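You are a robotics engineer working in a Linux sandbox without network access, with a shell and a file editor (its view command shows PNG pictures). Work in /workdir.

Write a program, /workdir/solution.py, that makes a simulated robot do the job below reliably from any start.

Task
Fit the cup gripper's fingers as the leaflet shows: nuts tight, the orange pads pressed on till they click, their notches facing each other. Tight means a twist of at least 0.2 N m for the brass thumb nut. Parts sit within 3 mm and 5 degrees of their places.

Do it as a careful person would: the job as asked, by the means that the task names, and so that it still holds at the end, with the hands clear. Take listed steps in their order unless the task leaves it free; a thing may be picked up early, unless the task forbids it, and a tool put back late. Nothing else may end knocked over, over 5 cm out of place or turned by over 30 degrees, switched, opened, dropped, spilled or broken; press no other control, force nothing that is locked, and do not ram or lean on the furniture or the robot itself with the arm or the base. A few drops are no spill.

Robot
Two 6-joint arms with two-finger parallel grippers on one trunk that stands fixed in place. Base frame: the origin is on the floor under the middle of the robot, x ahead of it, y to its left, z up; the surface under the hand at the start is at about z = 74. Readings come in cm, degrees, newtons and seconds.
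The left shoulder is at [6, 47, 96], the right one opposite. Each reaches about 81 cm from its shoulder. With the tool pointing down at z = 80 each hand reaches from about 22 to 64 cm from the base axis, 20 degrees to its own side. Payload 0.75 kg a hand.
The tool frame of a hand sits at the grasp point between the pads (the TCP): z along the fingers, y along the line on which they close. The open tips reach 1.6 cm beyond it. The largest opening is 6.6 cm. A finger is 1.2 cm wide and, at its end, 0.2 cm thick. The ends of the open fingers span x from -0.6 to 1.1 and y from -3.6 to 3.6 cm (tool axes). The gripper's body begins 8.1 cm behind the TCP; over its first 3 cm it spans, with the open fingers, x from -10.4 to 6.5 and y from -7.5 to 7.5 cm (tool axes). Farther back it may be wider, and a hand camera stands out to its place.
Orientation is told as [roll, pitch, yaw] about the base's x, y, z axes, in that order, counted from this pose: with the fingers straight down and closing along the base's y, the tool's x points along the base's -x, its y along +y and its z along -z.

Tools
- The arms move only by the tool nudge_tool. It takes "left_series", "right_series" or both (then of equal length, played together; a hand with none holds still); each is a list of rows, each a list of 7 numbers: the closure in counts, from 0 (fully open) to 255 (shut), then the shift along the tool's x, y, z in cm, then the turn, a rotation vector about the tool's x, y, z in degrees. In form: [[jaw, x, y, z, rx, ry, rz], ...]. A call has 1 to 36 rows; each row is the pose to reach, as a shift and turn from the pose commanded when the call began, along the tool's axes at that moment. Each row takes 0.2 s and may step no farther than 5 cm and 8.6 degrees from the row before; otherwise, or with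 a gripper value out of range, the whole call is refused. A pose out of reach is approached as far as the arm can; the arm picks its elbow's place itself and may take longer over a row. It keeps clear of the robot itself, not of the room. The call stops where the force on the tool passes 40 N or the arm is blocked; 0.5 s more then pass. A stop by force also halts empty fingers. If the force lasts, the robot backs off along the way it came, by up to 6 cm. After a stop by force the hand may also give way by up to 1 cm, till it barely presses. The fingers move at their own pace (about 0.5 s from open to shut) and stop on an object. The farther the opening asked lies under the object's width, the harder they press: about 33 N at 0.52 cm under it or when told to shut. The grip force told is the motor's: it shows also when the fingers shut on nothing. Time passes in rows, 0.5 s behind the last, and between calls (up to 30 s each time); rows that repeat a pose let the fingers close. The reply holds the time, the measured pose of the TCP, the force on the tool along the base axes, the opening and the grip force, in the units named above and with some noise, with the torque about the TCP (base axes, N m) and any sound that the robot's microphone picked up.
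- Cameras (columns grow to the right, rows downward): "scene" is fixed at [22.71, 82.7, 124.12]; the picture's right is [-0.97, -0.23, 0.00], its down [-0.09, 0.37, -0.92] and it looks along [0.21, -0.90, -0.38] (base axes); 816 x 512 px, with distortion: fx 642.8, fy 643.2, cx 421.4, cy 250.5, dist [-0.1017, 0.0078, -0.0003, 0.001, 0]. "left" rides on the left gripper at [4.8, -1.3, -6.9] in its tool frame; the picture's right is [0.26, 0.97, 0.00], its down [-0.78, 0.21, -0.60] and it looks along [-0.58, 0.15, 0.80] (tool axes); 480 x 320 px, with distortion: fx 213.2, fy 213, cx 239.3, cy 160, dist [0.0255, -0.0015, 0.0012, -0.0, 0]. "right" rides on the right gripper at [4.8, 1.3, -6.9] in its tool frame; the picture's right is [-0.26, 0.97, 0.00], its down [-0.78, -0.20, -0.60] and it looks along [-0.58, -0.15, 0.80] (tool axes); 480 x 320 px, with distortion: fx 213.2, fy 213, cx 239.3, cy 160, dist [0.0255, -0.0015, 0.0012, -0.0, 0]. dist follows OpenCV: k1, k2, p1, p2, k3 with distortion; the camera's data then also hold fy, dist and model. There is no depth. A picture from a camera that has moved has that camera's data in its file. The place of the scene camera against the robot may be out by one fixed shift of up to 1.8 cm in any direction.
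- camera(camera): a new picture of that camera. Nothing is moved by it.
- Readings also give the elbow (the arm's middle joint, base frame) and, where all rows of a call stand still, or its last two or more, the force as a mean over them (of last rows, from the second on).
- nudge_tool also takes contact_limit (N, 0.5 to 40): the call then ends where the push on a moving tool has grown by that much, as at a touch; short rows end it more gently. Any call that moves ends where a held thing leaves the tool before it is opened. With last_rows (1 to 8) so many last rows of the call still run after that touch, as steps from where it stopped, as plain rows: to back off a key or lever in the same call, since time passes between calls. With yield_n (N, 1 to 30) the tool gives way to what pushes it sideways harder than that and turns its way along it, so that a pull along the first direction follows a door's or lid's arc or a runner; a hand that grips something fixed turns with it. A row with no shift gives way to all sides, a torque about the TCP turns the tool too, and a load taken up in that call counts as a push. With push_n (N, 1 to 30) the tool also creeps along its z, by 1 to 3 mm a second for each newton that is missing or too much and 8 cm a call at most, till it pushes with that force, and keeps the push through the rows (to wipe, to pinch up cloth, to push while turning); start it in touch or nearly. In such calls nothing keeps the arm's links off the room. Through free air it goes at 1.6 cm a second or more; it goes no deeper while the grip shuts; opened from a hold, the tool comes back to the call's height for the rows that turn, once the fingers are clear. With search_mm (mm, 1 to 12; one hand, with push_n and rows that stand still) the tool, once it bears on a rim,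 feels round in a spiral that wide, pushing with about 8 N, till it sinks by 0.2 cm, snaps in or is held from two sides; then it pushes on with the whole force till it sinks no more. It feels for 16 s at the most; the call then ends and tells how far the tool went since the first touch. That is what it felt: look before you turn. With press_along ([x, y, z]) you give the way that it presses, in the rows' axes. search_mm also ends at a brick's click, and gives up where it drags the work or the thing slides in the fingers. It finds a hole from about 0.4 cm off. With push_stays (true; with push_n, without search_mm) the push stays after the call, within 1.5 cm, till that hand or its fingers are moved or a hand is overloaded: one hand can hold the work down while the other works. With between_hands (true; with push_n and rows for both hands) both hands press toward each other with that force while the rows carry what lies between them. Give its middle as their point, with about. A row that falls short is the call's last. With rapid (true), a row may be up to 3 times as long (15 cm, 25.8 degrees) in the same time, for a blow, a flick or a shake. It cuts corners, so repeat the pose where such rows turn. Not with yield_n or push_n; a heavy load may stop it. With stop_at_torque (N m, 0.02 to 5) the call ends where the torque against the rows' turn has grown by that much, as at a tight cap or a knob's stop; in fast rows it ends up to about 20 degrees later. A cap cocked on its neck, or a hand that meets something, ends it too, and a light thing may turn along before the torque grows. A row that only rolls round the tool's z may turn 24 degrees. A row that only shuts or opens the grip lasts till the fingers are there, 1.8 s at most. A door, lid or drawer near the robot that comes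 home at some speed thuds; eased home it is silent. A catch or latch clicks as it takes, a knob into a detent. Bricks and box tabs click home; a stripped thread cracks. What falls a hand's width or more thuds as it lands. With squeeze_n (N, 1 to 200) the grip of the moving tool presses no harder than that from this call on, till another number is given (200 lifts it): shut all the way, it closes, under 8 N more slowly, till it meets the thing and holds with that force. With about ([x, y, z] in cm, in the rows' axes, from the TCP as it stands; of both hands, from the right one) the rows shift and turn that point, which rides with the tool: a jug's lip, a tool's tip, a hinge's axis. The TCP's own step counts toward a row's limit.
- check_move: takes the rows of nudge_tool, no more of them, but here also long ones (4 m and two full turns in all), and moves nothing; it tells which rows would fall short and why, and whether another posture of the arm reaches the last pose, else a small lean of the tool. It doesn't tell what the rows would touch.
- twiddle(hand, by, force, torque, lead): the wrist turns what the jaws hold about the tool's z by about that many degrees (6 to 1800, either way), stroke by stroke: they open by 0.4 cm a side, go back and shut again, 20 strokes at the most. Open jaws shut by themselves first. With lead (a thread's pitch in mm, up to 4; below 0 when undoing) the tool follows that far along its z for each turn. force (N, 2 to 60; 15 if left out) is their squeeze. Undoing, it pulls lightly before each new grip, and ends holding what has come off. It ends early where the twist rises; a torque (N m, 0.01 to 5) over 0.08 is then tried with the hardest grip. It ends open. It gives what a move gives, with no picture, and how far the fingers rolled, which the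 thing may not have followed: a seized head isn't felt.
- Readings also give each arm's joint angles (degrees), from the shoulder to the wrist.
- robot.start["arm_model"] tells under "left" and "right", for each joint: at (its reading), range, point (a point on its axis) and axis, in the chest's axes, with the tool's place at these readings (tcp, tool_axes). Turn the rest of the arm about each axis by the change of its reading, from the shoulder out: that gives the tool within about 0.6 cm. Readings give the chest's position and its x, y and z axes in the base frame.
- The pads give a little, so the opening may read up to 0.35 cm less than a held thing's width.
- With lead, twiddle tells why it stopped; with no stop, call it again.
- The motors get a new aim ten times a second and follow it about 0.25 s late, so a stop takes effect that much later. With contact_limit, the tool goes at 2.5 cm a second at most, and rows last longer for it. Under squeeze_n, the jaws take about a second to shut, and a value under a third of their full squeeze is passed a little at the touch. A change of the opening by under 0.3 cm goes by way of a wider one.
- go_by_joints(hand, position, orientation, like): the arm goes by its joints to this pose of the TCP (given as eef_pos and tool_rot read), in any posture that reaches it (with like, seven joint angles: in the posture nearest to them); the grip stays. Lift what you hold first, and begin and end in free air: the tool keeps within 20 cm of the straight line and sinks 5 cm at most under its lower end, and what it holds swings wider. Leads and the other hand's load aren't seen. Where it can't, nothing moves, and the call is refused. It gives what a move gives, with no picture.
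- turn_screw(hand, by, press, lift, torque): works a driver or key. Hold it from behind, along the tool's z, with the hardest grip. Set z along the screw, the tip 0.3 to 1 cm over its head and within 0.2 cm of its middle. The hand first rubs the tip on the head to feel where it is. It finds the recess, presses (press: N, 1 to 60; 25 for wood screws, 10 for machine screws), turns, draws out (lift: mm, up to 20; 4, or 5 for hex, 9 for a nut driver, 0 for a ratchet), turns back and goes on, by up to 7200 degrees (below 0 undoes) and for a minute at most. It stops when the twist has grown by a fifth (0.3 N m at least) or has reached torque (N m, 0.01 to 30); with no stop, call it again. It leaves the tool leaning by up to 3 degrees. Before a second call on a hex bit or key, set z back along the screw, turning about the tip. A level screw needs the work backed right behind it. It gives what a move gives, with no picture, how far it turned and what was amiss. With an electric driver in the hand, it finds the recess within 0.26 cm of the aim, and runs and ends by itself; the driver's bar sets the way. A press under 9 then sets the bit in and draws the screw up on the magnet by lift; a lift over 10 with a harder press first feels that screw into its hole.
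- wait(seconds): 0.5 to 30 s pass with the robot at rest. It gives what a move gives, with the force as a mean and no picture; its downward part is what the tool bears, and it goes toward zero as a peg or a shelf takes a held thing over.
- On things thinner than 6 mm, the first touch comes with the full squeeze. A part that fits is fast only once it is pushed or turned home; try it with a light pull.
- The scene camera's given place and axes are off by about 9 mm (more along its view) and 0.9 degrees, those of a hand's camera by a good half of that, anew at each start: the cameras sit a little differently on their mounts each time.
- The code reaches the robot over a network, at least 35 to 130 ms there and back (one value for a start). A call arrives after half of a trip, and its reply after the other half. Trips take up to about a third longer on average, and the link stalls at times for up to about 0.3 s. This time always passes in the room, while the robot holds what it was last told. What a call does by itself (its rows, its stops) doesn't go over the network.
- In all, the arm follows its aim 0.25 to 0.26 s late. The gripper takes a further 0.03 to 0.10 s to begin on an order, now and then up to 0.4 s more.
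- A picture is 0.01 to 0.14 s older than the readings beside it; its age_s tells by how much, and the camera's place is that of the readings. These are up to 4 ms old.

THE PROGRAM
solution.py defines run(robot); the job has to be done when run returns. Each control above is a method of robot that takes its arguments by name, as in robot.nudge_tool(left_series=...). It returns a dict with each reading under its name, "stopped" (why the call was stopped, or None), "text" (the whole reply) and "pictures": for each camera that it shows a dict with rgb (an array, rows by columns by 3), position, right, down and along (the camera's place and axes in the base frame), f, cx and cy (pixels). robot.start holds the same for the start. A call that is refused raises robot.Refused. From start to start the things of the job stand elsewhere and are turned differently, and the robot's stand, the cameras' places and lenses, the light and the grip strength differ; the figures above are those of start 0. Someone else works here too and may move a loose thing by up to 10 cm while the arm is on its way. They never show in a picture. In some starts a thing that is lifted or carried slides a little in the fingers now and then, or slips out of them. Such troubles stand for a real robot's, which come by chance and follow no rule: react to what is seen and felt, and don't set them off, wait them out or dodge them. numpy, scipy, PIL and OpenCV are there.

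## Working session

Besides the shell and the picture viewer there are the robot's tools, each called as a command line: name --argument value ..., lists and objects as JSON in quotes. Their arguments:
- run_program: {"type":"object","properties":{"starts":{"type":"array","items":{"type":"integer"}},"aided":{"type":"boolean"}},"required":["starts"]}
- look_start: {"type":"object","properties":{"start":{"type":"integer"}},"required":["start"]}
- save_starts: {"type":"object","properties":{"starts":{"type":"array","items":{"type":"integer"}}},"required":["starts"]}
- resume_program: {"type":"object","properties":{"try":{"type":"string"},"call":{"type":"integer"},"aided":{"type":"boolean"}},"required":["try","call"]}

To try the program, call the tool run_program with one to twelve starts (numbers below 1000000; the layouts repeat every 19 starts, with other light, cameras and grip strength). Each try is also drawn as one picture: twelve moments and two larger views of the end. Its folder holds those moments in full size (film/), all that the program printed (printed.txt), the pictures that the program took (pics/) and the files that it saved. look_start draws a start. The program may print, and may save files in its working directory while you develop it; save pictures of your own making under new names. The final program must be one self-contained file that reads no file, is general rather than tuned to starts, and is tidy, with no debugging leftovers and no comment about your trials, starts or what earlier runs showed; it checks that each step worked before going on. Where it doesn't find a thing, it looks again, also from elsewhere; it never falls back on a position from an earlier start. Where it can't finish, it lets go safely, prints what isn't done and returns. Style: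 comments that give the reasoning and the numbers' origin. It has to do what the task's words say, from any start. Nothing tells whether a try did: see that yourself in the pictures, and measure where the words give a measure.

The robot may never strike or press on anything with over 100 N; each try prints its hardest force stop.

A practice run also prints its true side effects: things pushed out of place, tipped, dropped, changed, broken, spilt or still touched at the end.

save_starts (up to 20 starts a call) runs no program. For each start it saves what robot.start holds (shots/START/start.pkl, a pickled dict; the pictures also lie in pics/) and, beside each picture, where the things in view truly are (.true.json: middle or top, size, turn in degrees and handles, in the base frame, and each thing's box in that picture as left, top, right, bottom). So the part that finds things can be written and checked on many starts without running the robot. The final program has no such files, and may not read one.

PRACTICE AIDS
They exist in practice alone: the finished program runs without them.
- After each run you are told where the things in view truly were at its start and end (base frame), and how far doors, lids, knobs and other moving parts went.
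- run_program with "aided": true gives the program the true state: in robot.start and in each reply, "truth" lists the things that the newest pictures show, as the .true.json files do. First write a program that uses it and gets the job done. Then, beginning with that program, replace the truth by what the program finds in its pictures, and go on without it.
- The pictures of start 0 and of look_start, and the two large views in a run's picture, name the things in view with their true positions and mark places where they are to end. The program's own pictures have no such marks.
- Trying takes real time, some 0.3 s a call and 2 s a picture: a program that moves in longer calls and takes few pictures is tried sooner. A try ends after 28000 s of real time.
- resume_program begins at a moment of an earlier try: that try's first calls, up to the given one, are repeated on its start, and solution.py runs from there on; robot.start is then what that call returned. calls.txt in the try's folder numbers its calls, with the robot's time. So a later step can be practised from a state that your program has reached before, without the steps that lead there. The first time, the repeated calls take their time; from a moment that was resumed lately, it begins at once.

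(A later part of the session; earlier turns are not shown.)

```bash
cd /workdir; cat src/h_job.py
```

```text
# -------------------------------------------------------------------------------------- the job

SIDES = (1, -1)  # along the body's rail

# Heights of a part over its seat: where it can first touch, below which it can't fall off any more,
# and where it stops sliding. The nut slides down the stud's plain end to the start of the thread.
Way = collections.namedtuple("Way", "mouth safe end")
WAYS = {"dowel": Way(1.6, 0.8, 0.0), "finger": Way(3.35, 2.0, 0.0), "nut": Way(2.15, 1.25, 0.85), "pad": Way(1.45, 0.6, 0.0)}
PITCH, THREAD_TURNS = 0.125, 6  # the stud is M8, and its thread takes the nut down by 0.75
TWIST = 0.2  # N m, from the task
SNUG = 0.15  # N m; more than a running nut takes, and less than the jaws slip at


class Job:
    def __init__(self, robot):
        self.cell = Cell(robot)
        self.map, self.arms, self.planner = self.cell.map, self.cell.arms, Planner(self.cell)
        self.done = []  # (kind, side)
        self.doubts = []  # what could not be checked
        self.searches, self.turns = collections.Counter(), collections.Counter()

    def fitted(self, kind, side):
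        return next((thing for thing in self.cell.things(kind) if thing.side == side), None)

    def seat(self, kind, side):
        """A part's place as the leaflet shows it: the fingers' posts and the pads' notches face inwards."""
        if kind == "pad":
            return self.map.pose(self.fitted("finger", side)) @ shift(POST_X - SOCKET_X, 0, POST_TOP)
        finger = self.map.pose(self.cell.body) @ spin(Z, side * np.pi / 2) @ shift(HOLE_Y - DOWEL_HOLE_X, 0, JAW_TOP)
        return finger @ {"dowel": shift(DOWEL_HOLE_X, 0, -HOLE_DEPTH), "finger": np.eye(4), "nut": shift(STUD_HOLE_X, 0, FOOT)}[kind]

    def offset(self, thing, pose):
        """How far a thing is beside a pose, how far above it, and how far it is turned from it."""
        way = untwist(invert(pose) @ self.map.pose(thing))
        tilt = np.arccos(min(pose[:3, 2] @ self.map.pose(thing)[:3, 2], 1))
        return length(way[:2]), way[2], tilt if thing.kind in ROUND else length(way[3:])

    # ---- picking up

    def sight(self, hand, thing):
        """Makes sure that a thing is where the map has it, if need be from elsewhere. Returns the first picture."""
        picture = self.cell.look(hand)
        if not thing.sight and not self.cell.confirm(thing):
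            self.cell.forget(thing)
            raise Trouble("the %s is not where it was" % thing.kind)
        return picture

    def watch(self, hand, thing):
        """Looks again on the way in: someone may have moved the thing, or one beside it."""
        self.cell.look(hand)
        gone = [other for other in self.map.things if other.kind in STOCK and not other.side and other.sight is False
                and length(self.map.middle(other) - self.map.middle(thing)) < 14]
        if gone:
            self.draw_back(hand)
            for other in gone:
                if not self.cell.confirm(other):
                    self.cell.forget(other)
            raise Trouble("something may have been moved")

    def pick(self, move):
        cell, hand, thing, arm = self.cell, move.hand, move.thing, self.arms[move.hand]

        def aim(back):
            return self.map.pose(thing) @ move.twin @ move.hold @ shift(z=-back)

        def room():
            return self.planner.room(hand, thing, aim(0)[None], move.opening)[0]

        self.map.target, planned = thing, room()
        if arm.opening < move.opening or planned < 1.5:
            arm.set_jaws(move.opening)
        cell.go(hand, aim(BACK))
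        self.map.loosen(thing, 0.1, 0.02, 0.1 * DEG, 1 * DEG)
        if self.map.rethink(thing, [self.sight(hand, thing)], 6):
            raise Trouble("the %s lies another way round" % thing.kind)
        if room() < min(planned - 0.3, 0.4):
            raise Trouble("the %s has been moved" % thing.kind)
        if length(cell.tool(hand)[:3, 3] - aim(BACK)[:3, 3]) > 2:
            cell.go(hand, aim(BACK))
        if abs(arm.opening - move.opening) > 0.2:
            arm.set_jaws(move.opening)
        cell.straight(hand, aim(3))
        self.watch(hand, thing)
        for _ in range(3):
            cell.straight(hand, aim(0), 0.7)
            self.watch(hand, thing)
            if (abs(place(invert(aim(0)), cell.tool(hand)[None, :3, 3])[0]) < (0.17, 0.25, 0.2)).all():
                break
        arm.set_jaws(0)
        self.map.moved(hand, arm.joints)
        skew, pivot = length(move.squaring), shift(*move.point)
        if not -0.45 < arm.opening - move.width < 0.25 + 2.5 * skew:  # the pads give by up to 0.35
            raise Trouble("the grip on the %s missed" % thing.kind)
        # The jaws centre the part, and square it up by some share that the next picture will tell.
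        half = np.r_[0, 0, 0, move.squaring / 2]
        held = invert(cell.tool(hand)) @ self.map.pose(thing) @ move.twin @ pivot @ twist(half) @ invert(pivot)
        held[1, 3] -= place(held, [move.point])[0, 1]
        self.map.put_in_hand(thing, hand, held, 0.1 + skew / 2, 1 * DEG + skew / 4)
        self.map.admit(thing, pivot, np.outer(half, half))
        self.lift(thing)
        self.check_hold(thing)

    def lift(self, thing):
        """Raises what is held straight up, as a hole or a stud needs; under the body there is no room for that."""
        hand = thing.holder
        under = self.planner.room(hand, thing, shift(z=[2.5]) @ self.cell.tool(hand), self.arms[hand].opening)[0] < 0.1
        for up, back in ((0.3, 0.0), (0.0, BACK)) if under else ((2.5, 0.0), (1.0, 2.0)):
            self.draw_back(hand, up, back)

    def still_held(self, thing):
        """Finds a part in the fingers anew, since it may have slid."""
        self.map.loosen_held(thing, 0.04, 0.2 * DEG)
        self.cell.look(thing.holder)
        return thing.sight is not False

    def check_hold(self, thing):
        if not self.still_held(thing):
            self.map.loosen_held(thing, 0.6, 20 * DEG)
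            if not self.still_held(thing):
                raise Trouble("the %s is not in the fingers as it was" % thing.kind)

    # ---- setting down

    def aim(self, thing, pose, height):
        return shift(z=height) @ pose @ invert(self.map.frames[thing])

    def draw_back(self, hand, up=1.0, back=BACK):
        """Moves a hand up, and back along its own axis, as far as it reaches."""
        for share in (1, 0.6, 0.3):
            tool = shift(z=share * up) @ self.cell.tool(hand) @ shift(z=-share * back)
            if within_reach(self.map.joints(hand, tool), SLACK):
                return self.cell.straight(hand, tool)

    def let_go(self, thing, pose, *looseness):
        hand, arm = thing.holder, self.arms[thing.holder]
        arm.set_jaws(arm.opening + AJAR)
        self.map.put(thing, pose, *looseness)
        self.draw_back(hand)
        self.sight(hand, thing)

    def set_down(self, thing, stations=None):
        """Lowers a thing until the table bears it."""
        hand, pose = thing.holder, self.planner.landing(thing, stations)
        self.cell.go(hand, self.aim(thing, pose, 3.0))
        self.still_held(thing)
        self.cell.straight(hand, self.aim(thing, pose, 0.7))
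        self.cell.straight(hand, self.aim(thing, pose, -0.45), 0.25, free=False)
        self.arms[hand].relax()
        self.let_go(thing, pose, 0.25, 0.03, 0.3 * DEG, 3 * DEG)

    def slide_home(self, thing, goal, end):
        """Lowers a part by steps. The arm is a spring of about 8 N a centimetre, so falling short
        means a touch; the part is then stirred in ever wider circles until it drops in."""
        stalls = 0
        while stalls < 3 and (height := self.offset(thing, goal())[1]) > end + 0.25:
            depth = max(height - (0.65 if stalls else 0.8), end - 0.5)
            if stalls:
                share = np.linspace(0, 1, 25)
                radius, angle = 0.25 * stalls * np.sin(np.pi * share), 4 * np.pi * share
                tools = shift(radius * np.cos(angle), radius * np.sin(angle)) @ self.aim(thing, goal(), depth)
            else:
                tools = self.aim(thing, goal(), np.linspace(height, depth, 4)[1:])
            self.cell.trace(thing.holder, tools, free=False)
            stalls = stalls + 1 if self.offset(thing, goal())[1] > height - 0.25 else 0

    def snap_on(self, pad, goal):
        """Presses a pad on, with 7 to 22 N, until it clicks."""
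        for depth in (0.9, 1.5, 2.1, 2.8):
            self.cell.trace(pad.holder, self.aim(pad, goal(), np.array([0.4, 0.2, 0]) - depth), free=False)
            if self.arms[pad.holder].heard_click():
                return True
        return False

    def insert(self, thing, side):
        """Lines a part up over its seat, with both in the same picture, and puts it on."""
        cell, hand, kind, way = self.cell, thing.holder, thing.kind, WAYS[thing.kind]
        pose = self.planner.best_pose(thing, [self.seat(kind, side)], way.mouth + 1)
        if pose is None:
            raise Trouble("the %s can't be put on as it is held" % kind)
        turn = invert(self.seat(kind, side)) @ pose

        def goal():
            return self.seat(kind, side) @ turn

        cell.go(hand, self.aim(thing, goal(), way.mouth + 1) @ shift(z=-BACK + 1))
        for _ in range(3):
            self.check_hold(thing)
            for tries, height in enumerate((1.0, 0.6, 0.45, 0.45)):
                cell.straight(hand, self.aim(thing, goal(), way.mouth + height), 0.7)
                self.check_hold(thing)
                if tries and self.offset(thing, goal())[0] < 0.1:
                    break
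            self.arms[hand].sounds = ""
            self.slide_home(thing, goal, way.end)
            self.still_held(thing)
            height = self.offset(thing, goal())[1]
            if height < way.safe and (kind != "pad" or self.snap_on(thing, goal)):
                break
            cell.straight(hand, shift(z=way.mouth + 1 - height) @ cell.tool(hand), 0.5)
        else:
            raise Trouble("the %s doesn't go on" % kind)
        if kind != "pad":  # a pad's catch opens at the least pull, so the jaws leave it while they still press
            self.arms[hand].relax()
        self.let_go(thing, shift(z=way.end) @ goal(), 0.07, 0.05, 0.7 * DEG, 1 * DEG)
        if kind == "pad":
            if not self.arms[hand].heard_click():
                raise Trouble("the pad has come loose again")
        # What was carried all the way down stays there; what is let go higher up has to be seen to drop.
        elif not (height < way.end + 0.3 and self.sits(thing, side) or self.inspect(thing, side)):
            raise Trouble("the %s doesn't sit right" % kind)
        thing.side = side

    def sits(self, thing, side, height=None):
        """Whether the map has a part within the task's limits of its seat."""
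        beside, above, turned = self.offset(thing, self.seat(thing.kind, side))
        return beside < 0.3 and -0.4 < above < (WAYS[thing.kind].end if height is None else height) + 0.3 and turned < 5 * DEG

    def inspect(self, thing, side, height=None):
        """Measures a part on its seat afresh, from two sides."""
        self.map.loosen(thing, 0.1, 0.4, 1.5 * DEG, 1.5 * DEG)
        return self.cell.confirm(thing, 2) and self.sits(thing, side, height)

    # ---- tightening

    def stroke(self, nut, hand, tools, torque, fast):
        """Grips a nut, turns it through the tool poses while sinking with the thread, lets go and
        turns back. Returns whether the twist grew by the torque, and how many turns were made."""
        cell, arm, width = self.cell, self.arms[hand], grips("nut").widths[0]
        turns = np.arange(len(tools)) * NOTCH / (2 * np.pi)
        # The rows are as long as keeps the wrist, 21 cm up the tool, under 1.5 cm a row.
        skip = int(np.clip(1.5 / (21 * length(tools[0, :2, 2]) + 0.1) / NOTCH, 1, 3))
        step = min(skip, 2) if fast else 1

        def height():
            return max(self.offset(nut, self.seat("nut", nut.side))[1], 0)

        def poses(sinking):
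            return shift(z=np.maximum(height() - sinking, 0)) @ self.seat("nut", nut.side) @ tools

        for _ in range(3):
            if length(cell.tool(hand)[:3, 3] - poses(0)[0, :3, 3]) > 0.2:
                cell.straight(hand, poses(0)[0], 0.7)
        arm.set_jaws(0)
        if abs(arm.opening - width + 0.1) > 0.35:
            raise Trouble("the grip on the nut missed")
        down = poses(PITCH * turns)
        stopped = cell.trace(hand, down[step::step], turn=(step + 0.1) * NOTCH, free=False, rapid=step > 1, stop_at_torque=torque)
        if not stopped:
            arm.relax()
        reached = length(untwist(invert(down) @ cell.tool(hand))[:, 3:]).argmin()
        arm.set_jaws(width + AJAR)
        self.map.frames[nut] = shift(z=-min(PITCH * turns[reached], height())) @ self.map.frames[nut]
        self.map.loosen(nut, 0.02, 0.1, 0, 0)
        cell.trace(hand, poses(0)[np.r_[reached:0:-skip, 0]], turn=(skip + 0.1) * NOTCH, rapid=skip > 1)
        cell.look(hand)
        return stopped, turns[reached]

    def tighten(self, nut):
        """Runs a nut down, pulls it up in short strokes, and then tries whether it bears the twist."""
        seat = self.seat("nut", nut.side)
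        hand, tools = self.planner.swing(nut, seat)
        short = tools[:6]  # jaws that slip round for longer would walk off the nut
        self.map.target = None
        self.cell.go(hand, seat @ shift(z=self.offset(nut, seat)[1]) @ tools[0] @ shift(z=-BACK))
        self.arms[hand].set_jaws(grips("nut").widths[0] + AJAR)
        self.cell.look(hand)
        for _ in range(3):
            stopped = False
            while not stopped and self.turns[nut.side] < THREAD_TURNS + 2:
                stopped, turns = self.stroke(nut, hand, tools, SNUG, fast=True)
                self.turns[nut.side] += max(turns, 0.1)
            for _ in range(4):
                self.stroke(nut, hand, short, 2 * TWIST, fast=False)
            if firm := any(self.stroke(nut, hand, short, TWIST, fast=False)[0] for _ in range(3)):
                break
        self.draw_back(hand)
        self.sight(hand, nut)
        if not (self.sits(nut, nut.side, 0) or self.inspect(nut, nut.side, 0)):
            self.turns[nut.side] = 0
            raise Trouble("the nut is not down")
        if not firm:
            self.doubts.append("the jaws slip on a nut before they feel %g N m" % TWIST)

    # ---- the whole

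    def restock(self, needed):
        """Looks for all that is missing, since it could be in the way; twice, unless it is needed now.
        A part that was lost over a seat may have dropped on to it."""
        for side in SIDES:
            if needed in self.cell.missing() and needed in self.cell.last_seen and (needed, side) not in self.done:
                seat, thing = shift(z=WAYS[needed].end) @ self.seat(needed, side), Thing(needed)
                if length((self.cell.last_seen[needed] - place(seat, [thing.shape.middle])[0])[:2]) < 2:
                    self.map.put(thing, seat, 0.1, 0.4, 1.5 * DEG, 1.5 * DEG)
                    if not self.cell.confirm(thing, 2):
                        self.map.things.remove(thing)
        in_vain = {kind for kind in STOCK if kind != needed and self.searches[kind] >= 2}
        for _ in range(sum(STOCK.values())):  # one search may show that something else has gone too
            kind = next((kind for kind in self.cell.missing() if kind not in in_vain), None)
            if kind and not self.cell.find(kind):
                in_vain.add(kind)
                self.searches[kind] += 1

    def advance(self, kind):
        """Makes one move towards having both parts of a kind fitted."""
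        self.restock(kind)
        for side in SIDES:
            if (kind, side) in self.done:
                continue
            for thing in self.cell.things(kind):
                if kind != "pad" and not self.fitted(kind, side) and self.sits(thing, side):  # a pad has to be pressed on
                    thing.side = side
            if self.fitted(kind, side):
                if kind == "nut":
                    self.tighten(self.fitted(kind, side))
                return self.done.append((kind, side))
        loose = [thing for thing in self.cell.things(kind) if not thing.side]
        if not loose:
            raise Trouble("no %s is to be found" % kind)
        seats = {side: self.seat(kind, side) for side in SIDES if (kind, side) not in self.done}
        move, side = self.planner.plan(loose, seats, WAYS[kind].mouth + 1)
        self.pick(move)
        if move.stations is None:
            self.insert(move.thing, side)
        else:
            self.set_down(move.thing, move.stations)

    def free_hands(self):
        """After trouble: whatever is still held goes back on the table, and the hands draw back."""
        for hand, arm in self.arms.items():
            thing = self.cell.held(hand)
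            if thing and arm.opening < EMPTY:
                self.cell.forget(thing)
            elif thing:
                self.lift(thing)
                self.set_down(thing)
            if arm.closure == 255:
                arm.relax()
                arm.set_jaws(arm.opening + AJAR)
            if self.cell.hand_gaps(hand, self.cell.tool(hand)[None])[0, 0] < 2:
                self.draw_back(hand)

    def work(self):
        self.cell.take_stock()
        for kind in STEPS:
            failures = moves = 0
            while any((kind, side) not in self.done for side in SIDES):
                self.planner.caprice, moves = 0.5 * failures, moves + 1
                try:
                    if failures:
                        self.free_hands()
                    self.advance(kind)
                except Trouble as trouble:
                    failures += 1
                    print("Trying again, since", trouble)
                    if failures > 10:
                        raise
                if moves > 30:
                    raise Trouble("the %ss don't get any nearer to their places" % kind)

    def clear_away(self):
        """Empties and parks the hands. Without the body on the map they have touched nothing yet."""
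        if self.cell.body not in self.map.things:
            return
        for action in (self.free_hands, *[functools.partial(self.cell.park, hand) for hand in HANDS]):
            try:
                action()
            except Trouble as trouble:
                print("While clearing away:", trouble)

    def report(self):
        left = collections.Counter(kind for kind in STEPS for side in SIDES if (kind, side) not in self.done)
        if left:
            print("Not done:", ", ".join("%d of the %ss" % (count, kind) for kind, count in left.items()))
        else:
            print("Done: dowels and fingers seated, nuts tightened, pads clicked on.")
        for doubt in self.doubts:
            print("Not sure:", doubt)


def run(robot):
    job = Job(robot)
    try:
        job.work()
    except Trouble as trouble:
        print("Giving up, since", trouble)
    finally:
        job.clear_away()
        job.report()
```

```bash
cd /workdir; cat src/f_cell.py
```

```text
# --------------------------------------------------------- the work cell: safe moves and looking

HANDS = ("left", "right")
STEPS = ("dowel", "finger", "nut", "pad")  # the leaflet's order, for both sides each
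STOCK = {"block": 1, "finger": 2, "pad": 2, "nut": 2, "dowel": 2}  # the easiest to find come first
TRAVEL_GAP = 3.0  # fast rows cut corners by a centimetre or so


def hanging(bearing, lean, roll=0.0):
    """A tool pointing down, its tips swung out by lean towards a bearing, then rolled.
    Unrolled, it closes level and has its camera on the side that it leans away from."""
    return spin(Z, bearing) @ spin(Y, np.pi - lean) @ spin(Z, roll)


# High up before its own shoulder, a hand is out of the other's way.
PARKED = joints_for(shift(31, 0, 19) @ hanging(0, 30 * DEG))


def table_grid(x0, x1, y0, y1, step):
    spots = np.mgrid[x0:x1:step, y0:y1:step].reshape(2, -1).T
    return np.c_[spots, np.full(len(spots), TABLE)]


class Cell:
    def __init__(self, robot):
        self.robot, self.map = robot, Map(robot.start)
        self.arms = {hand: Arm(robot, hand, self.map.shoulders[hand]) for hand in HANDS}
        self.random = np.random.default_rng(0)
        self.lenses = {hand: Picture(hand, robot.start["pictures"][hand]) for hand in HANDS}
        self.body = Thing("body")
        self.last_seen = {}  # for a kind of which one has gone missing, where it was

    # ---- where things are

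    def tool(self, hand):
        return self.map.tool(hand, self.arms[hand].joints)

    def things(self, kind):
        return [thing for thing in self.map.things if thing.kind == kind]

    def loose(self):
        return [thing for thing in self.map.things if thing.kind in STEPS and not thing.side]

    def missing(self):
        return [kind for kind, count in STOCK.items() for _ in range(count - len(self.things(kind)))]

    def forget(self, thing):
        self.last_seen[thing.kind] = self.map.middle(thing)
        self.map.things.remove(thing)

    def held(self, hand):
        return next((thing for thing in self.map.things if thing.holder == hand), None)

    def standing(self, skip=()):
        return [(thing.shape, self.map.pose(thing)) for thing in self.map.things if not thing.holder and thing not in skip]

    def gaps(self, shape, poses, skip=(), floor=TABLE):
        """How clear a shape is of the floor and of all that stands about, at each of the poses."""
        gaps = [clearance(shape, poses, other, where) for other, where in self.standing(skip)]
        gaps.append(shape.lowest(poses) - floor)
        for room, where in ((STAND, np.eye(4)), (NEIGHBOURS, shift(*self.map.pose(self.body)[:3, 3]))):
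            between = invert(where) @ poses
            gaps.append(room.distance(place(between, [shape.middle]))[:, 0] - shape.radius)
            near = gaps[-1] < 4
            gaps[-1][near] = room.nearest(between[near], shape.wire[::3])
        return np.min(gaps, axis=0)

    def hand_gaps(self, hand, tools):
        """Two rows for a travelling hand and its load at the tool poses: how clear they are of the things
        and the other hand, and how far above the height of the loose parts, since those may get moved."""
        tall = sum(bool(finger.side) for finger in self.things("finger")) < 2
        floor = TABLE + (FINGER_TOP - 1 if tall else 2)
        other, shapes = HANDS[hand == "left"], [(PALMS[hand], np.eye(4)), (jaws(self.arms[hand].opening), np.eye(4))]
        if load := self.held(hand):
            shapes.append((load.shape, self.map.frames[load]))
        gaps = [self.gaps(shape, tools @ pose) for shape, pose in shapes]
        gaps.append(clearance(PALMS[hand], tools, PALMS[other], self.tool(other), 10.0) - 6)
        return np.array([np.min(gaps, axis=0), np.min([shape.lowest(tools @ pose) for shape, pose in shapes], axis=0) - floor])

    # ---- moving

    def drive(self, hand, path, **options):
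        """Follows a joint path. Returns True if a torque limit ended it; any other stop is trouble."""
        arm = self.arms[hand]
        arm.follow(path, **options)
        self.map.moved(hand, arm.joints)
        if arm.stopped and "torque grew" not in arm.stopped:
            raise Trouble(arm.stopped)
        if self.held(hand) and arm.opening < EMPTY:
            raise Trouble("the %s has slipped out" % self.held(hand).kind)
        return bool(arm.stopped)

    def way(self, hand, goal):
        """A clear joint path to goal, or None. It is straight if it can be; else the hand rises at the ends:
        straight up, back along its axis, or from the shoulder. Failing that, the least cramped one has to do."""
        def rises(end):
            up, back = np.array([(5, 0), (10, 0), (0, 8), (5, 12)]).T
            upright = self.map.joints(hand, shift(z=up) @ self.map.tool(hand, end) @ shift(z=-back))
            swung = (end + np.outer([6, 12, 20, 30], [0, -DEG, 0, 0, DEG / 2, 0])).clip(JOINT_LOW, JOINT_HIGH)
            return [end, *upright[within_reach(upright)], *swung]

        start, best = self.arms[hand].joints, (1.0, None)
        paths = [np.array([start, first, second, goal]) for first in rises(start) for second in rises(goal)]
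        for path in sorted(paths, key=lambda path: length(np.diff(path, axis=0)).sum()):
            path = path[np.r_[True, length(np.diff(path, axis=0)) > 0]]
            tools = self.map.tool(hand, np.vstack([start, resample(path, 2.0, 8 * DEG)]))
            gaps = self.hand_gaps(hand, tools)
            # The ends may be closer to things; from there the gap has to open steadily.
            opens = np.min([gaps[:, [end]] - 0.3 + 0.12 * length(tools[:, :3, 3] - tools[end, :3, 3]) for end in (0, -1)], axis=0)
            lack = (np.minimum(opens, TRAVEL_GAP) - gaps).max()
            if lack <= 0:
                return path[1:]
            if lack < best[0] and (gaps.min(1) > np.minimum(gaps[:, [0, -1]].min(1) - 0.2, 0.8)).all():
                best = lack, path[1:]
        return best[1]

    def travel(self, hand, goal):
        path = self.way(hand, goal)
        if path is None:
            raise Trouble("no clear way for the %s hand" % hand)
        self.drive(hand, path)

    def go(self, hand, tool):
        self.park(HANDS[hand == "left"])
        self.travel(hand, self.map.joints(hand, tool))

    def trace(self, hand, tools, **options):
        """Moves the tool through poses."""
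        path = self.map.joints(hand, tools)
        if not within_reach(path, SLACK).all():
            raise Trouble("out of the %s hand's reach" % hand)
        return self.drive(hand, path, **options)

    def straight(self, hand, target, stride=1.0, **options):
        start = self.tool(hand)
        way = untwist(invert(start) @ target)
        count = int(max(length(way[:3]) / stride, length(way[3:]) / (6 * DEG))) + 1
        self.trace(hand, start @ twist(np.outer(np.arange(1, count + 1) / count, way)), **options)

    def park(self, hand):
        if abs(self.arms[hand].joints - PARKED).max() > 5 * DEG:
            self.travel(hand, PARKED)

    # ---- looking

    def look(self, camera):
        reply = self.robot.camera(camera=camera)
        if camera == "scene":
            return self.map.study(camera, reply["pictures"][camera])
        self.arms[camera].sounds += str(reply.get("heard", ""))
        return self.map.study(camera, reply["pictures"][camera], self.arms[camera].opening)

    def viewpoints(self, hand, points, nearest, farthest, count=500):
        """Random clear poses from which a hand's camera looks at one of the points, past the
        fingers. Returns their joints and how well (0 to 1) each shows each point."""
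        draw, lens, mount = self.random.uniform, self.lenses[hand], self.map.frames[hand, "mount"]
        bearing = draw(-np.pi, np.pi, count)
        tools = hanging(bearing, draw(0, 35 * DEG, count), draw(-np.pi, np.pi, count))
        rays = unit(np.c_[draw(-0.3, 0.3, count), draw(-0.5, -0.15, count), np.ones(count)])
        aimed = place(mount, rays * draw(nearest, farthest, (count, 1)))
        tools[:, :3, 3] = self.random.choice(points, count) - rotate(tools, aimed[:, None])[:, 0]
        tools = tools[within_reach(self.map.joints(hand, tools))]
        tools = tools[self.hand_gaps(hand, tools).min(0) > TRAVEL_GAP] if len(tools) else tools
        depth, shows = lens.depths([(jaws(FULL_OPENING), invert(mount))]), np.zeros((len(tools), len(points)))
        for camera, row in zip(tools @ mount, shows):
            row[:] = Search.sights(lens, depth, place(invert(camera), points))[1]
            for shape, pose in self.standing():
                if shape.radius > 5:
                    back, seen = invert(pose), np.flatnonzero(row)
                    row[seen] *= ~shape.hides(place(back, camera[None, :3, 3])[0], place(back, points[seen]), short=2.5)
        return self.map.joints(hand, tools), shows

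    def survey(self, hand, points, nearest, farthest, most, wanted=None):
        """Yields the pictures that show most of what is still wanted of the points, which lessens.
        A single point is looked at from the side, which tells its height, and then from other sides."""
        wanted = np.ones(len(points)) if wanted is None else wanted
        joints, shows = self.viewpoints(hand, points, nearest, farthest)
        spots, arm = (self.map.tool(hand, joints) @ self.map.frames[hand, "mount"])[:, :3, 3], self.arms[hand]
        if len(points) == 1:
            shows *= np.minimum(length(unit(spots - points)[:, :2]), 0.7)[:, None] + 0.1
        while most and len(joints):
            gains = shows @ wanted / (1 + 0.15 * abs(joints - arm.joints).max(1))
            best = gains.argmax()
            if gains[best] < 0.02 * len(points):
                return
            if self.way(hand, joints[best]) is not None:
                self.go(hand, self.map.tool(hand, joints[best]))
                if arm.closure:
                    arm.set_jaws(FULL_OPENING)
                yield self.look(hand)
                wanted *= 1 - 0.6 * shows[best]
                most -= 1
                if len(points) == 1:
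                    shows *= np.minimum(length(unit(spots - points) - unit(spots[best] - points)), 1)[:, None]
            shows[length(spots - spots[best]) < nearest / 4] = 0  # the next one from elsewhere

    def nearest_first(self, point):
        return sorted(HANDS, key=lambda hand: length(self.map.shoulders[hand][:3, 3] - point))

    def close_looks(self, thing, most):
        middle = self.map.middle(thing)
        return itertools.islice((picture for hand in self.nearest_first(middle)
                                 for picture in self.survey(hand, middle[None], 15, 24, most)), most)

    def confirm(self, thing, times=1):
        """Whether close looks from several sides show a thing in its place, so many times more often than not."""
        votes = ({True: 1, None: 0, False: -1}[thing.sight] for _ in self.close_looks(thing, times + 2))
        return times in itertools.accumulate(votes)

    def search(self, kind, pictures, spots, upright=False, least=0.0):
        """The best score and pose of one more thing of a kind. Right finds score 0.3 or more, but
        an upright dowel only 0.45 times as much. Upright is likeliest, so it wins ties."""
        for picture in pictures:
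            picture.pose = self.map.camera(picture)
        search = Search(kind, pictures, self.standing())
        turns = np.arange(-30, 31, 5) if kind == "leaflet" else np.arange(0, 360, 10)  # the leaflet faces the robot
        found = [search.best(spots, rest, turns * DEG) for rest in rests(kind)[:1 if upright else None]]
        found = [(score * (0.9 if tipped else 1), pose) for tipped, (score, pose) in enumerate(found)
                 if score > least * (0.45 if kind == "dowel" and not tipped else 1)]
        return max(found, key=lambda pair: pair[0], default=(0.0, None))

    def add(self, kind, pictures, spots, upright=False, least=0.2):
        """Enters the best find on the map, and returns it."""
        _, pose = self.search(kind, pictures, spots, upright, least)
        if pose is None:
            return None
        thing = Thing(kind)
        self.map.put(thing, pose, 0.3, 0.05, 0.5 * DEG, 4 * DEG)
        return thing

    def first_views(self):
        """The scene, the same with each hand moved aside, and last the narrower views from the hands."""
        first = self.robot.start["pictures"]
        yield self.map.study("scene", first["scene"])
        for hand in HANDS:
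            self.drive(hand, [PARKED])
            yield self.look("scene")
        for hand in HANDS:
            yield self.map.study(hand, first[hand], self.arms[hand].opening)

    def find_body(self):
        """Finds the body, anywhere in the arms' reach, and the leaflet behind it. Returns the picture."""
        for picture in self.first_views():
            _, pose = self.search("body", [picture], table_grid(28, 72, -32, 32, 1.0), upright=True)
            if pose is None:
                continue
            self.map.put(self.body, pose, 4.0, 0.0, 0.0, 5 * DEG)
            self.map.check(picture, self.body)
            x, y, _ = self.map.middle(self.body)
            _, pose = self.search("leaflet", [picture], table_grid(x + 5, x + 30, y - 22, y + 22, 1.0), upright=True)
            if self.body.sight and pose is not None:
                self.map.put(Thing("leaflet"), pose, 2.0, 0.1, 0.3 * DEG, 3 * DEG)
                return picture
            self.map.things.remove(self.body)
        raise Trouble("the gripper's body and its leaflet are not to be seen")

    def work_area(self, step, spread=36):
        """Spots on the table round the body, and on the body and the block, that an arm can reach.
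        The table's rim, 25 cm before the body, looks like steel and is left out."""
        x, y, _ = self.map.middle(self.body)
        spots, sky = table_grid(x - 24.5, x + 22, y - spread, y + spread, step), np.array([x, y, 2000.0])
        for thing in self.map.things:
            back = invert(self.map.pose(thing))
            if thing.kind == "leaflet":
                spots = spots[thing.shape.distance(place(back, spots + 0.6 * UP)) > 0.3]
            elif thing.kind in ("body", "block") or thing.kind == "finger" and thing.side:
                way = thing.shape.entry(place(back, [sky])[0], rotate(back, spots - sky))
                spots = sky + np.minimum(way, 1)[:, None] * (spots - sky)
        return spots[np.min([length(spots - shoulder[:3, 3]) for shoulder in self.map.shoulders.values()], axis=0) < 79]

    def take_stock(self):
        """Has each hand look at the body from two sides, which calibrates it, and then over the table."""
        pictures, area = [self.find_body()], self.work_area(2.0)
        area = area[area[:, 2] < TABLE + 1]
        wanted = np.ones(len(area))
        for hand in HANDS:
            jaw_tops = place(self.map.pose(self.body), [(x, y, JAW_TOP) for x in (-2, 2) for y in (-12, -6, 0, 6, 12)])
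            pictures += self.survey(hand, jaw_tops, 18, 26, 2)
            pictures += self.survey(hand, area, 24, 34, 6, wanted)
        spots = self.work_area(0.5)
        for kind in self.missing():
            thing = self.add(kind, pictures, spots[spots[:, 2] < TABLE + 1], upright=kind != "dowel")
            if thing and kind == "dowel" and not self.confirm(thing):  # they are faint from afar
                self.map.things.remove(thing)

    def examine(self, guess, spots):
        """Searches again round a first guess, in close pictures, and checks the find in new ones.
        What has fallen may lie on any face, or lean on something."""
        pictures, middle = list(self.close_looks(guess, 4)), self.map.middle(guess)
        self.map.things.remove(guess)
        thing = pictures and self.add(guess.kind, pictures, spots[length((spots - middle)[:, :2]) < 6])
        if not thing:
            return False
        self.map.rethink(thing, pictures)
        for _ in range(2):
            if self.confirm(thing, 2):
                return True
            self.map.loosen(thing, 0.3, 0.4, 8 * DEG, 5 * DEG)
        self.map.things.remove(thing)
        return False

    def find(self, kind):
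        """Looks for a missing thing: round where it was, then all over the table. Returns whether it is found."""
        near, pictures = self.last_seen.get(kind, self.map.middle(self.body)), []
        for reach, views in ((14, 4), (100, 6))[kind not in self.last_seen:]:
            area, spots = (grid[length((grid - near)[:, :2]) < reach] for grid in (self.work_area(2, 44), self.work_area(0.5, 44)))
            wanted = np.ones(len(area))
            for hand in self.nearest_first(near) if len(area) else ():
                pictures += self.survey(hand, area, 20, 32, views, wanted)
            for thing in [thing for thing in self.loose() + self.things("block") if thing.misses > 1]:
                self.forget(thing)  # a falling part may have knocked it aside, and lie in its place
            for _ in range(3):
                guess = len(spots) and self.add(kind, pictures, spots, least=0.12)
                if not guess:
                    break
                middle = self.map.middle(guess)
                if self.examine(guess, self.work_area(0.5, 44)):
                    return True
                spots = spots[length((spots - middle)[:, :2]) > 4]
        return False
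```

```bash
cd /workdir; cat src/g_grips.py src/d_search.py
```

```text
# ------------------------------------------------------------------------------- planning grips

# Where each kind can be pinched: the point, the axis along which the jaws close, the width, and
# how much less deep than usual the fingers reach, which lets them take a lying dowel or an upturned
# nut off the table.
PINCHES = {"dowel": [((0, 0, 3.6), Y, 1.2, 0), ((0, 0, 3.6), Y, 1.2, 0.38)],
           "nut": [((0, 0, 1.1), Y, 2.66, 0), ((0, 0, 0.8), Y, 2.66, 0.2)],
           "pad": [((0.3, 0, 1.8), Y, 3.4, 0), ((0.5, 0, 1.5), Z, 3.0, 0)],
           "finger": [((POST_X, 0, 5.3), X, 1.4, 0), ((POST_X, 0, 5.3), Y, 3.2, 0), ((0.8, 0, 0.95), Y, 3.2, 0)]}
# Pinches that will do for getting a part out of a corner, anywhere between two points.
SPARE_PINCHES = {"dowel": [((0, 0, 0.6), (0, 0, 3.8), Y, 1.2), ((0, 0, 2.2), (0, 0, 2.2), Z, DOWEL_LENGTH)],
                 "nut": [((0, 0, 0.8), (0, 0, 1.1), Y, 2.66), ((0, 0, 0.8), (0, 0, 0.8), Z, NUT_HEIGHT)],
                 "pad": [((0.3, 0, 1.2), (0.3, 0, 1.8), Y, 3.4), ((0.5, -1, 1.5), (0.5, 1, 1.5), Z, PAD_HEIGHT),
                         ((0, 1.45, 1.2), (0, 1.45, 1.8), X, 3.0), ((0, -1.45, 1.2), (0, -1.45, 1.8), X, 3.0)],
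                 "finger": [((POST_X, 0, 2.5), (POST_X, 0, 6), X, 1.4), ((POST_X, 0, 1), (POST_X, 0, 6), Y, 3.2),
                            ((POST_X, 0, 7.3), (POST_X, 0, 7.3), X, 0.78), ((POST_X, 0, 7.3), (POST_X, 0, 7.3), Y, 2.0),
                            ((-2.5, 0, 0.8), (4.2, 0, 0.8), Y, 3.2), ((-2, 0, 0.6), (4.2, 0, 0.6), Z, FOOT)]}
AJAR = 1.3  # how much wider than a thing the jaws are opened; the hand may be 0.3 off either way
BACK = 5.0  # from how far back along its own axis the tool comes in
NOTCH = 7.5 * DEG  # the step between the grips that are tried
TURN_ROUND = np.arange(48) * NOTCH

Grips = collections.namedtuple("Grips", "holds widths points costs")
Move = collections.namedtuple("Move", "cost hand thing twin hold width opening point stations squaring")
NO_MOVE = Move(np.inf, *[None] * 9)


@functools.lru_cache(None)
def grips(kind):
    """Tool poses in the thing's frame, from all round each pinch and with the camera on either side.
    The fingers must stay clear of the thing but for their tips."""
    found = []
    for point, axis, width, short in PINCHES[kind]:
        frame = shift(*point) @ {X: spin(Z, np.pi / 2), Y: np.eye(4), Z: spin(X, np.pi / 2)}[axis]
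        angles, rolls = np.meshgrid(TURN_ROUND, (0, np.pi))
        holds = frame @ spin(Y, angles.ravel()) @ spin(Z, rolls.ravel()) @ shift(-TIP_X, 0, -PAD_Z - short)
        clear = np.min([clearance(shape, holds, SHAPES[kind], np.eye(4)) - gap for shape, gap in
                        ((jaws(width + 1), 0.2), (PALMS["left"], 0.8), (PALMS["right"], 0.8))], axis=0)
        found += [(hold, width, point, 2 * short) for hold in holds[clear > 0]]
    return Grips(*map(np.array, zip(*found)))


def twins(kind, pose):
    """Changes of a thing's frame that come to the same; a round thing's first has its y level."""
    if kind not in ROUND:
        return np.eye(4)[None]
    turns = spin(Z, np.arctan2(pose[2, 1], pose[2, 0]) + np.arange(0, 360, 15) * DEG)
    lies = kind == "dowel" and pose[2, 2] < 0.5  # then either end will do
    return np.vstack([turns, turns @ shift(z=DOWEL_LENGTH) @ spin(Y, np.pi)]) if lies else turns


def cheapest(moves):
    return min(moves, key=lambda move: move.cost)


class Planner:
    """Finds the cheapest way to bring a part to its seat. A cost of about 1 is a comfortable grip.

    Each arm reaches only some of the table and of the seats, and a grip that suits the one place
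    may not suit the other. The part is then set down at a station on the table and gripped anew.
    """

    RELAY = 3.0  # the cost of setting a part down and picking it up again, besides the two poses

    def __init__(self, cell):
        self.cell, self.map = cell, cell.map
        self.caprice = 0.0  # random costs, raised after failures so that another grip gets its turn
        self.cleared = collections.Counter()  # how often a part was to be taken out of another's way

    def effort(self, hand, tools):
        """How awkward the tool poses are for an arm and its camera; infinite out of its reach."""
        joints = self.map.joints(hand, tools)
        spare = np.minimum(joints - JOINT_LOW, JOINT_HIGH - joints).min(-1)
        lean = np.arccos(-tools[..., 2, 2].clip(-1, 1))
        view = np.arccos(-(tools @ self.map.frames[hand, "mount"])[..., 2, 2].clip(-1, 1))
        cost = (np.maximum(1 - spare / (20 * DEG), 0) + (lean / (45 * DEG)) ** 2
                + (np.maximum(view - 45 * DEG, 0) / (30 * DEG)) ** 2 + 0.1 * abs(joints[..., 5]))
        return np.where(spare > 0, cost, np.inf)

    def costs(self, hand, thing, tools, widths, rise, wanted=True, lenient=False):
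        """The costs of tool poses, given as a row for each grip. The jaws have to close level, the
        hand has to be clear on its way in, and in reach up to rise above. A plan that is already
        under way is judged leniently."""
        costs, give = np.full(tools.shape[:2], np.inf), 0.2 * lenient
        live = ((abs(tools[..., 2, 1]) < 0.12) | lenient) & (tools[..., 2, 2] < give - 0.4) & np.reshape(wanted, (-1, 1))
        costs[live] = np.maximum(self.effort(hand, tools[live]), self.effort(hand, shift(z=rise - 5 * give) @ tools[live]))
        for width, back in itertools.product(set(widths), (0, BACK + 1)):
            live = np.isfinite(costs) & (widths == width)[:, None]
            if live.any():
                poses = tools[live] @ shift(z=-back)
                tips = self.cell.gaps(jaws(width + AJAR), poses, [thing], TABLE - 0.1)  # they may brush the table
                palm = self.cell.gaps(PALMS[hand], poses, [thing])
                clear = (tips > 0.1 - give) & (palm > 0.6 - give) & np.isfinite(self.effort(hand, poses))
                costs[live] += np.where(clear, np.maximum(0.7 - tips, 0) + np.maximum(2 - palm, 0), np.inf)
        return costs

    def at(self, hand, thing, pose, rise):
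        """For each grip, the least cost of having a thing at a pose."""
        holds, widths, _, extra = grips(thing.kind)
        tools = pose @ twins(thing.kind, pose)[None] @ holds[:, None]
        return self.costs(hand, thing, tools, widths, rise).min(1) + extra

    def pick_up(self, hand, thing, onward, stations):
        """The best first move with a hand, given what each grip costs from there on, and where it leads."""
        (holds, widths, points, extra), pose = grips(thing.kind), self.map.pose(thing)
        changes = twins(thing.kind, pose)
        costs = self.costs(hand, thing, pose @ changes[None] @ holds[:, None], widths, 2.5, np.isfinite(onward))
        costs += (onward + extra + self.caprice * self.cell.random.random(len(holds)))[:, None]
        grip, twin = np.unravel_index(costs.argmin(), costs.shape)
        return Move(costs[grip, twin], hand, thing, changes[twin], holds[grip], widths[grip], widths[grip] + AJAR,
                    points[grip], stations[grip], np.zeros(3))

    def room(self, hand, thing, tools, opening):
        """The least gap that the hand has to other things, at each tool pose and on the way to it."""
        return np.min([self.cell.gaps(shape, tools @ shift(z=-back), [thing], floor) for back in (0, 2.5, BACK)
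                       for shape, floor in ((jaws(opening), TABLE - 0.4), (PALMS[hand], TABLE))], axis=0)

    def askew(self, hand, thing, first, last, axis, width):
        """The roomiest grip near a pinch with the jaws up to 35 degrees out of square. Many are drawn
        at random, and the best ones varied further."""
        pose, random, opening = self.map.pose(thing), self.cell.random, width + 1.5 * AJAR
        pinches = invert(pose) @ hanging(*random.uniform((-np.pi, 0, -np.pi), (np.pi, 65 * DEG, np.pi), (50000, 3)).T)
        pinches[:, :3, 3], move = np.linspace(first, last, len(pinches)), NO_MOVE
        for step in (0.3, 0.2, 0.1, 0.05):
            points, closing, holds = pinches[:, :3, 3], pinches[:, :3, 1], pinches @ shift(-TIP_X, 0, -PAD_Z)
            square = unit(closing * ((1, 1, 0) if thing.kind in ROUND and axis == Y else np.eye(3)[axis]))
            skew = np.arccos((closing * square).sum(1).clip(0, 1))
            live = np.flatnonzero(skew < 35 * DEG)
            live = live[within_reach(self.map.joints(hand, pose @ holds[live]))]
            # Both fingertips have to pass the part when open, and to come to lie well on it when shut.
            across = (width / 2 - 0.3) / np.cos(skew[live, None]) * closing[live]
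            live = live[np.maximum(*[thing.shape.distance(points[live] + way) for way in (across, -across)]) < -0.22]
            live = random.permutation(live[jaws(opening).lowest(pose @ holds[live]) > TABLE - 0.4])[:3000]
            live = live[clearance(jaws(opening), holds[live], thing.shape, np.eye(4)) > 0.25]
            if not len(live):
                break
            room = self.room(hand, thing, pose @ holds[live], opening)
            costs = skew[live] - np.minimum(room, 1.2) + 10 * (room < 0.2)
            best, live = live[costs.argmin()], live[np.argsort(costs)[:30]]
            if costs.min() < 5:
                squaring = skew[best] * unit(np.cross(square[best], closing[best]))
                move = Move(costs.min(), hand, thing, np.eye(4), holds[best], width, opening, points[best], None, squaring)
            jitter = random.normal(0, step, (20 * len(live), 6)) * (1, 0, 1, 0.3, 0.3, 0.3)
            pinches = np.vstack([pinches[live], pinches[live.repeat(20)] @ twist(jitter)])
        return move

    def stations(self, thing, faces):
        """Poses for setting a thing down on the faces, turned all ways, on four roomy spots between
        the robot and the body."""
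        x = self.map.middle(self.cell.body)[0]
        spots, chosen = table_grid(x - 22, x - 9, -22, 22, 1.5), []
        room = np.min([shape.distance(place(invert(pose), spots + UP)) for shape, pose in self.cell.standing([thing])], axis=0)
        merits = np.minimum(room, 9) - 0.15 * abs(spots[:, 1]) - 0.15 * np.maximum(spots[:, 0] - 33, 0)
        for _ in range(4):
            chosen.append(spots[merits.argmax()])
            merits[length(spots - chosen[-1]) < 6] = -np.inf
        poses = np.array([shift(*spot) @ spin(Z, turn * DEG) @ face for spot in chosen for face in faces
                          for turn in ([0] if thing.kind in ROUND and abs(face[2, 2]) > 0.9 else range(0, 360, 30))])
        gaps = self.cell.gaps(thing.shape, poses, [thing], 0)
        return poses[gaps >= min(1.2, gaps.max())]

    def relays(self, thing):
        """The stations, and for each hand what each grip costs at each of them. A thing only gets
        laid on another face while it isn't upright."""
        upright = self.map.pose(thing)[2, 2] > 0.9
        stations = self.stations(thing, rests(thing.kind)[:1 if upright else None])
        return stations, {hand: np.array([self.at(hand, thing, pose, 2.5) for pose in stations]) for hand in HANDS}

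    def direct(self, thing, finish, stations=None):
        """The best move straight to a seat, or to the stations; finish holds each hand's costs there."""
        return cheapest(self.pick_up(hand, thing, costs, [stations] * len(costs)) for hand, costs in finish.items())

    def roundabout(self, thing, finish):
        """The first move of the best way by up to three stations, found backwards from the seat."""
        (stations, there), onward = self.relays(thing), dict(finish)
        leads = {hand: np.full(len(finish[hand]), -1) for hand in HANDS}
        for _ in range(3):
            values = self.RELAY + np.min([(there[hand] + onward[hand]).min(1) for hand in HANDS], axis=0)
            for hand in HANDS:
                via = there[hand] + values[:, None]
                leads[hand] = np.where(via.min(0) < onward[hand], via.argmin(0), leads[hand])
                onward[hand] = np.minimum(via.min(0), onward[hand])
        return cheapest(self.pick_up(hand, thing, onward[hand], [stations[[i]] if i >= 0 else None for i in leads[hand]])
                        for hand in HANDS)

    def cornered(self, thing):
        return np.isinf(self.direct(thing, dict.fromkeys(HANDS, np.zeros(len(grips(thing.kind).holds)))).cost)

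    def fetch(self, thing):
        """The best move that merely gets a part out to where it is easy to grip; a square one if there is any.
        No grip turns a finger off its tang and toe, so it is set down aslant: at 20 degrees it tips over."""
        stations, there = self.relays(thing)
        ease = np.min([costs.min(1) for costs in there.values()], axis=0)
        easy = ease <= ease.min() + 0.7
        move = self.direct(thing, {hand: costs[easy].min(0) for hand, costs in there.items()}, stations[easy])
        if np.isinf(move.cost):
            move = cheapest(self.askew(hand, thing, *pinch) for hand in HANDS for pinch in SPARE_PINCHES[thing.kind])
        if thing.kind == "finger" and self.map.pose(thing)[2, 2] < -0.6 and np.isfinite(move.cost):
            aslant = hanging(0, 0) @ spin(X, 35 * DEG) @ invert(move.hold)
            return move._replace(stations=self.stations(thing, [resting("finger", aslant)]))
        return move._replace(stations=stations[easy])

    def moves(self, things, seats, rise):
        """Yields moves and the sides that they are for, the best first. Cornered parts are fetched while
        there is most room. The parts are shared out between the free seats so as to need fewest
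        relays, and the harder seat is served first. In the last resort, parts in the way are cleared."""
        yield from ((self.fetch(thing), None) for thing in things if self.cornered(thing))
        finishes = {(thing, side): {hand: self.at(hand, thing, seat, rise) for hand in HANDS}
                    for thing in things for side, seat in seats.items()}
        moves = {pair: self.direct(pair[0], finish) for pair, finish in finishes.items()}
        sides = sorted(seats, key=lambda side: -min(costs.min() for costs in finishes[things[0], side].values()))
        order = min(itertools.permutations(things), key=lambda order: sum(
            min(moves[pair].cost, 3 * self.RELAY) for pair in zip(order, sides)))
        for pair in itertools.product(order, sides):
            easy = moves[pair].cost < min(costs.min() for costs in finishes[pair].values()) + self.RELAY + 2
            yield moves[pair] if easy else self.roundabout(pair[0], finishes[pair]), pair[1]
        yield from ((self.fetch(thing), None) for thing in things if not self.cornered(thing))
        for thing, other in itertools.product(things, self.cell.loose()):
            gap = clearance(thing.shape, self.map.pose(thing)[None], other.shape, self.map.pose(other), 6.0)[0]
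            if other not in things and self.cleared[other] < 2 and gap < 6:
                self.cleared[other] += 1
                yield self.fetch(other), None

    def plan(self, things, seats, rise):
        for move, side in self.moves(things, seats, rise):
            if np.isfinite(move.cost):
                return move, side
        raise Trouble("no %s can be brought to its place" % things[0].kind)

    def best_pose(self, thing, poses, rise):
        """The pose, or twin of one, that is best for a thing as it truly sits in the hand; None if none will do."""
        poses = np.vstack([pose @ twins(thing.kind, pose) for pose in poses])
        width = np.array([self.cell.arms[thing.holder].opening])
        costs = self.costs(thing.holder, thing, poses[None] @ invert(self.map.frames[thing]), width, rise, lenient=True)[0]
        return poses[costs.argmin()] if np.isfinite(costs.min()) else None

    def landing(self, thing, planned):
        """Where to set down what is held: as planned; else upright, on another face, or as it hangs."""
        faces, hangs = rests(thing.kind), resting(thing.kind, hanging(0, 0) @ self.map.frames[thing])
        others = (self.stations(thing, group) for group in (faces[:1], faces[1:], [hangs]))
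        for stations in itertools.chain([planned], others):
            if stations is not None and (pose := self.best_pose(thing, stations, 2.5)) is not None:
                return pose
        raise Trouble("the %s can't be set down as it is held" % thing.kind)

    def swing(self, nut, seat):
        """The hand for the longest clockwise turn of a nut, and its tool poses in the seat's frame,
        a notch apart. It leans as far as it must to reach; leaning makes the whole arm swing."""
        holds, widths, _, extra = grips("nut")
        chosen = (holds[:, 2, 2] < -0.6) & (holds[:, 0, 2] > -0.01) & (extra == 0)
        tools = spin(Z, -TURN_ROUND)[None] @ holds[chosen, None]
        best = (-np.inf,)
        for hand in HANDS:
            costs = self.costs(hand, nut, seat @ tools, widths[chosen], 1.0)
            for row, fine in zip(tools, np.isfinite(costs)):
                for first in np.flatnonzero(fine & ~np.roll(fine, 1)):
                    count = np.roll(fine, -first).argmin()
                    merit = count * NOTCH - 1.5 * np.arccos(-row[0, 2, 2].clip(-1, 1))
                    if count >= 8 and merit > best[0]:
                        best = merit, hand, np.roll(row, -first, 0)[1:min(count - 1, 42)]
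        if len(best) == 1:
            raise Trouble("no hand has room to turn the nut")
        return best[1:]


# ------------------------------------------------------------------------- searching in pictures

@functools.lru_cache(None)
def aspect(kind, bearing, elevation):
    """48 edge points and directions of a kind as seen from one side, given in steps of 15 degrees."""
    shape = SHAPES[kind]
    way = (spin(Z, bearing * 15 * DEG) @ spin(Y, -elevation * 15 * DEG))[:3, 0]
    points, directions, _ = shape.outline(shape.middle + way * (25 + 2 * shape.radius), shape.radius / 1500)
    chosen = np.linspace(0, len(points) - 1, 48).astype(int)
    return np.stack([points[chosen], directions[chosen]])


class Search:
    """Scores poses of one kind by colour and edges in several pictures at once. What is printed on
    the leaflet, or lines up by chance, fails in the views from other sides."""

    def __init__(self, kind, pictures, known):
        self.kind, self.known, self.views = kind, known, []
        for picture in pictures:
            back = invert(picture.pose)
            depth = picture.depths(picture.robot_parts + [(shape, back @ pose) for shape, pose in known])
            if kind != "body":  # broad dark patches are the robot
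                depth[picture.dark] = 0
            for shape, pose in known:  # their edges are spoken for
                pixels = picture.project(place(back @ pose, shape.outline(invert(back @ pose)[:3, 3], 0.004)[0]))
                for step in itertools.product((-1, 0, 1), repeat=2):
                    depth[picture.index(pixels + step)] = 0
            self.views.append((picture, back, depth, picture.tints[kind]))

    @staticmethod
    def sights(picture, depth, points):
        """Pixel indices of points, and their weights: none if hidden, less if small in the picture."""
        pixels = picture.project(points)
        at = picture.index(pixels)
        seen = picture.contains(pixels) & (points[..., 2] > 1) & (points[..., 2] < depth[at])
        return at, seen * np.minimum(picture.focal[0] / 7 / np.maximum(points[..., 2], 1), 1)

    def colour(self, poses, cores):
        total, weight = 0, 0.15 * len(cores)
        for picture, back, depth, tint in self.views:
            at, seen = self.sights(picture, depth, place(back @ poses, cores))
            total, weight = total + (tint[at] * seen).sum(1), weight + seen.sum(1)
        return total / weight

    def edges(self, poses, slack):
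        """The clearness of the edges, each of which may lie slack pixels off. It is the geometric
        mean over six stretches of the outline, so that one strong edge of something else won't do."""
        total, weight = 0, 0.5  # half a view's worth of doubt
        for picture, back, depth, _ in self.views:
            seen_as = back @ poses
            eye = unit(invert(seen_as)[:, :3, 3] - SHAPES[self.kind].middle)
            sides = np.round(np.c_[np.arctan2(eye[:, 1], eye[:, 0]), np.arcsin(eye[:, 2])] / (15 * DEG)).astype(int)
            _, first, which = np.unique(sides @ (100, 1), return_index=True, return_inverse=True)
            table = np.array([aspect(self.kind, *sides[i].tolist()) for i in first])[which]
            points = place(seen_as, table[:, 0])
            at, seen = self.sights(picture, depth, points)
            clear = picture.widened_edges[slack][(picture.slant(picture.normals(points, rotate(seen_as, table[:, 1]))), *at)]
            sums, counts = ((v * seen).reshape(-1, 6, 8).sum(2) for v in (clear / 255, 1))
            merit = np.exp(np.log((sums + 0.2) / (counts + 1) + 0.02).mean(1))
            total, weight = total + merit * seen.mean(1), weight + seen.mean(1)
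        return total / weight

    def best(self, spots, rest, turns):
        """The best score and pose of a kind lying one way on any of the spots, with any of the turns."""
        cores, random = CORES[self.kind], np.random.default_rng(0)
        plain = self.kind in ROUND and rest[2, 2] > 0.9

        def poses(tries):
            return shift(*tries[:, :3].T) @ spin(Z, tries[:, 3]) @ rest

        def top(tries, measure, count, share=0.0):
            """The best tries, as far as they have a share of the highest score."""
            scores = np.concatenate([measure(poses(few)) for few in np.array_split(tries, len(tries) // 2000 + 1)])
            order = np.argsort(-scores)[:count]
            return tries[order[scores[order] >= share * scores.max()] if share else order], scores.max()

        def merit(slack, strict=True):
            def measure(poses):
                edges = self.edges(poses, slack)
                if strict and self.kind == "dowel":  # a strip that looks like a dowel goes on beyond its ends
                    edges -= 0.8 * np.maximum(*[self.edges(poses @ shift(z=way), slack) for way in (-4, 4)])
                return edges * self.colour(poses, cores) * self.free(poses)
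            return measure

        tries, score = top(np.c_[spots, np.zeros(len(spots))], lambda poses: self.colour(poses, cores[:1]), 4000, 0.5)
        if score < 0.3:
            return 0.0, None
        if not plain:
            tries = np.c_[tries[:, :3].repeat(len(turns), 0), np.tile(turns, len(tries))]
        tries, _ = top(tries, lambda poses: self.colour(poses, cores), 100000 // len(self.views), 0.7)
        tries, _ = top(tries, merit(2, strict=False), 1500)
        tries, score = top(tries, merit(2), 30)
        for slack, step, count in ((1, 0.3, 10), (0, 0.15, 4), (0, 0.06, 1)):
            jitter = random.normal(0, step, (1200 // len(tries), len(tries), 4)) * (1, 1, 0, 0 if plain else 0.25)
            tries, score = top(np.vstack([tries, *(tries + jitter)]), merit(slack), count)
        return score, poses(tries)[0]

    def free(self, poses):
        """Whether the poses leave the known things their room; the cores lie about 0.6 cm deep."""
        cores = place(poses, CORES[self.kind])
        return np.all([shape.distance(place(invert(pose), cores)).min(1) > 0.45 for shape, pose in self.known], axis=0)
```

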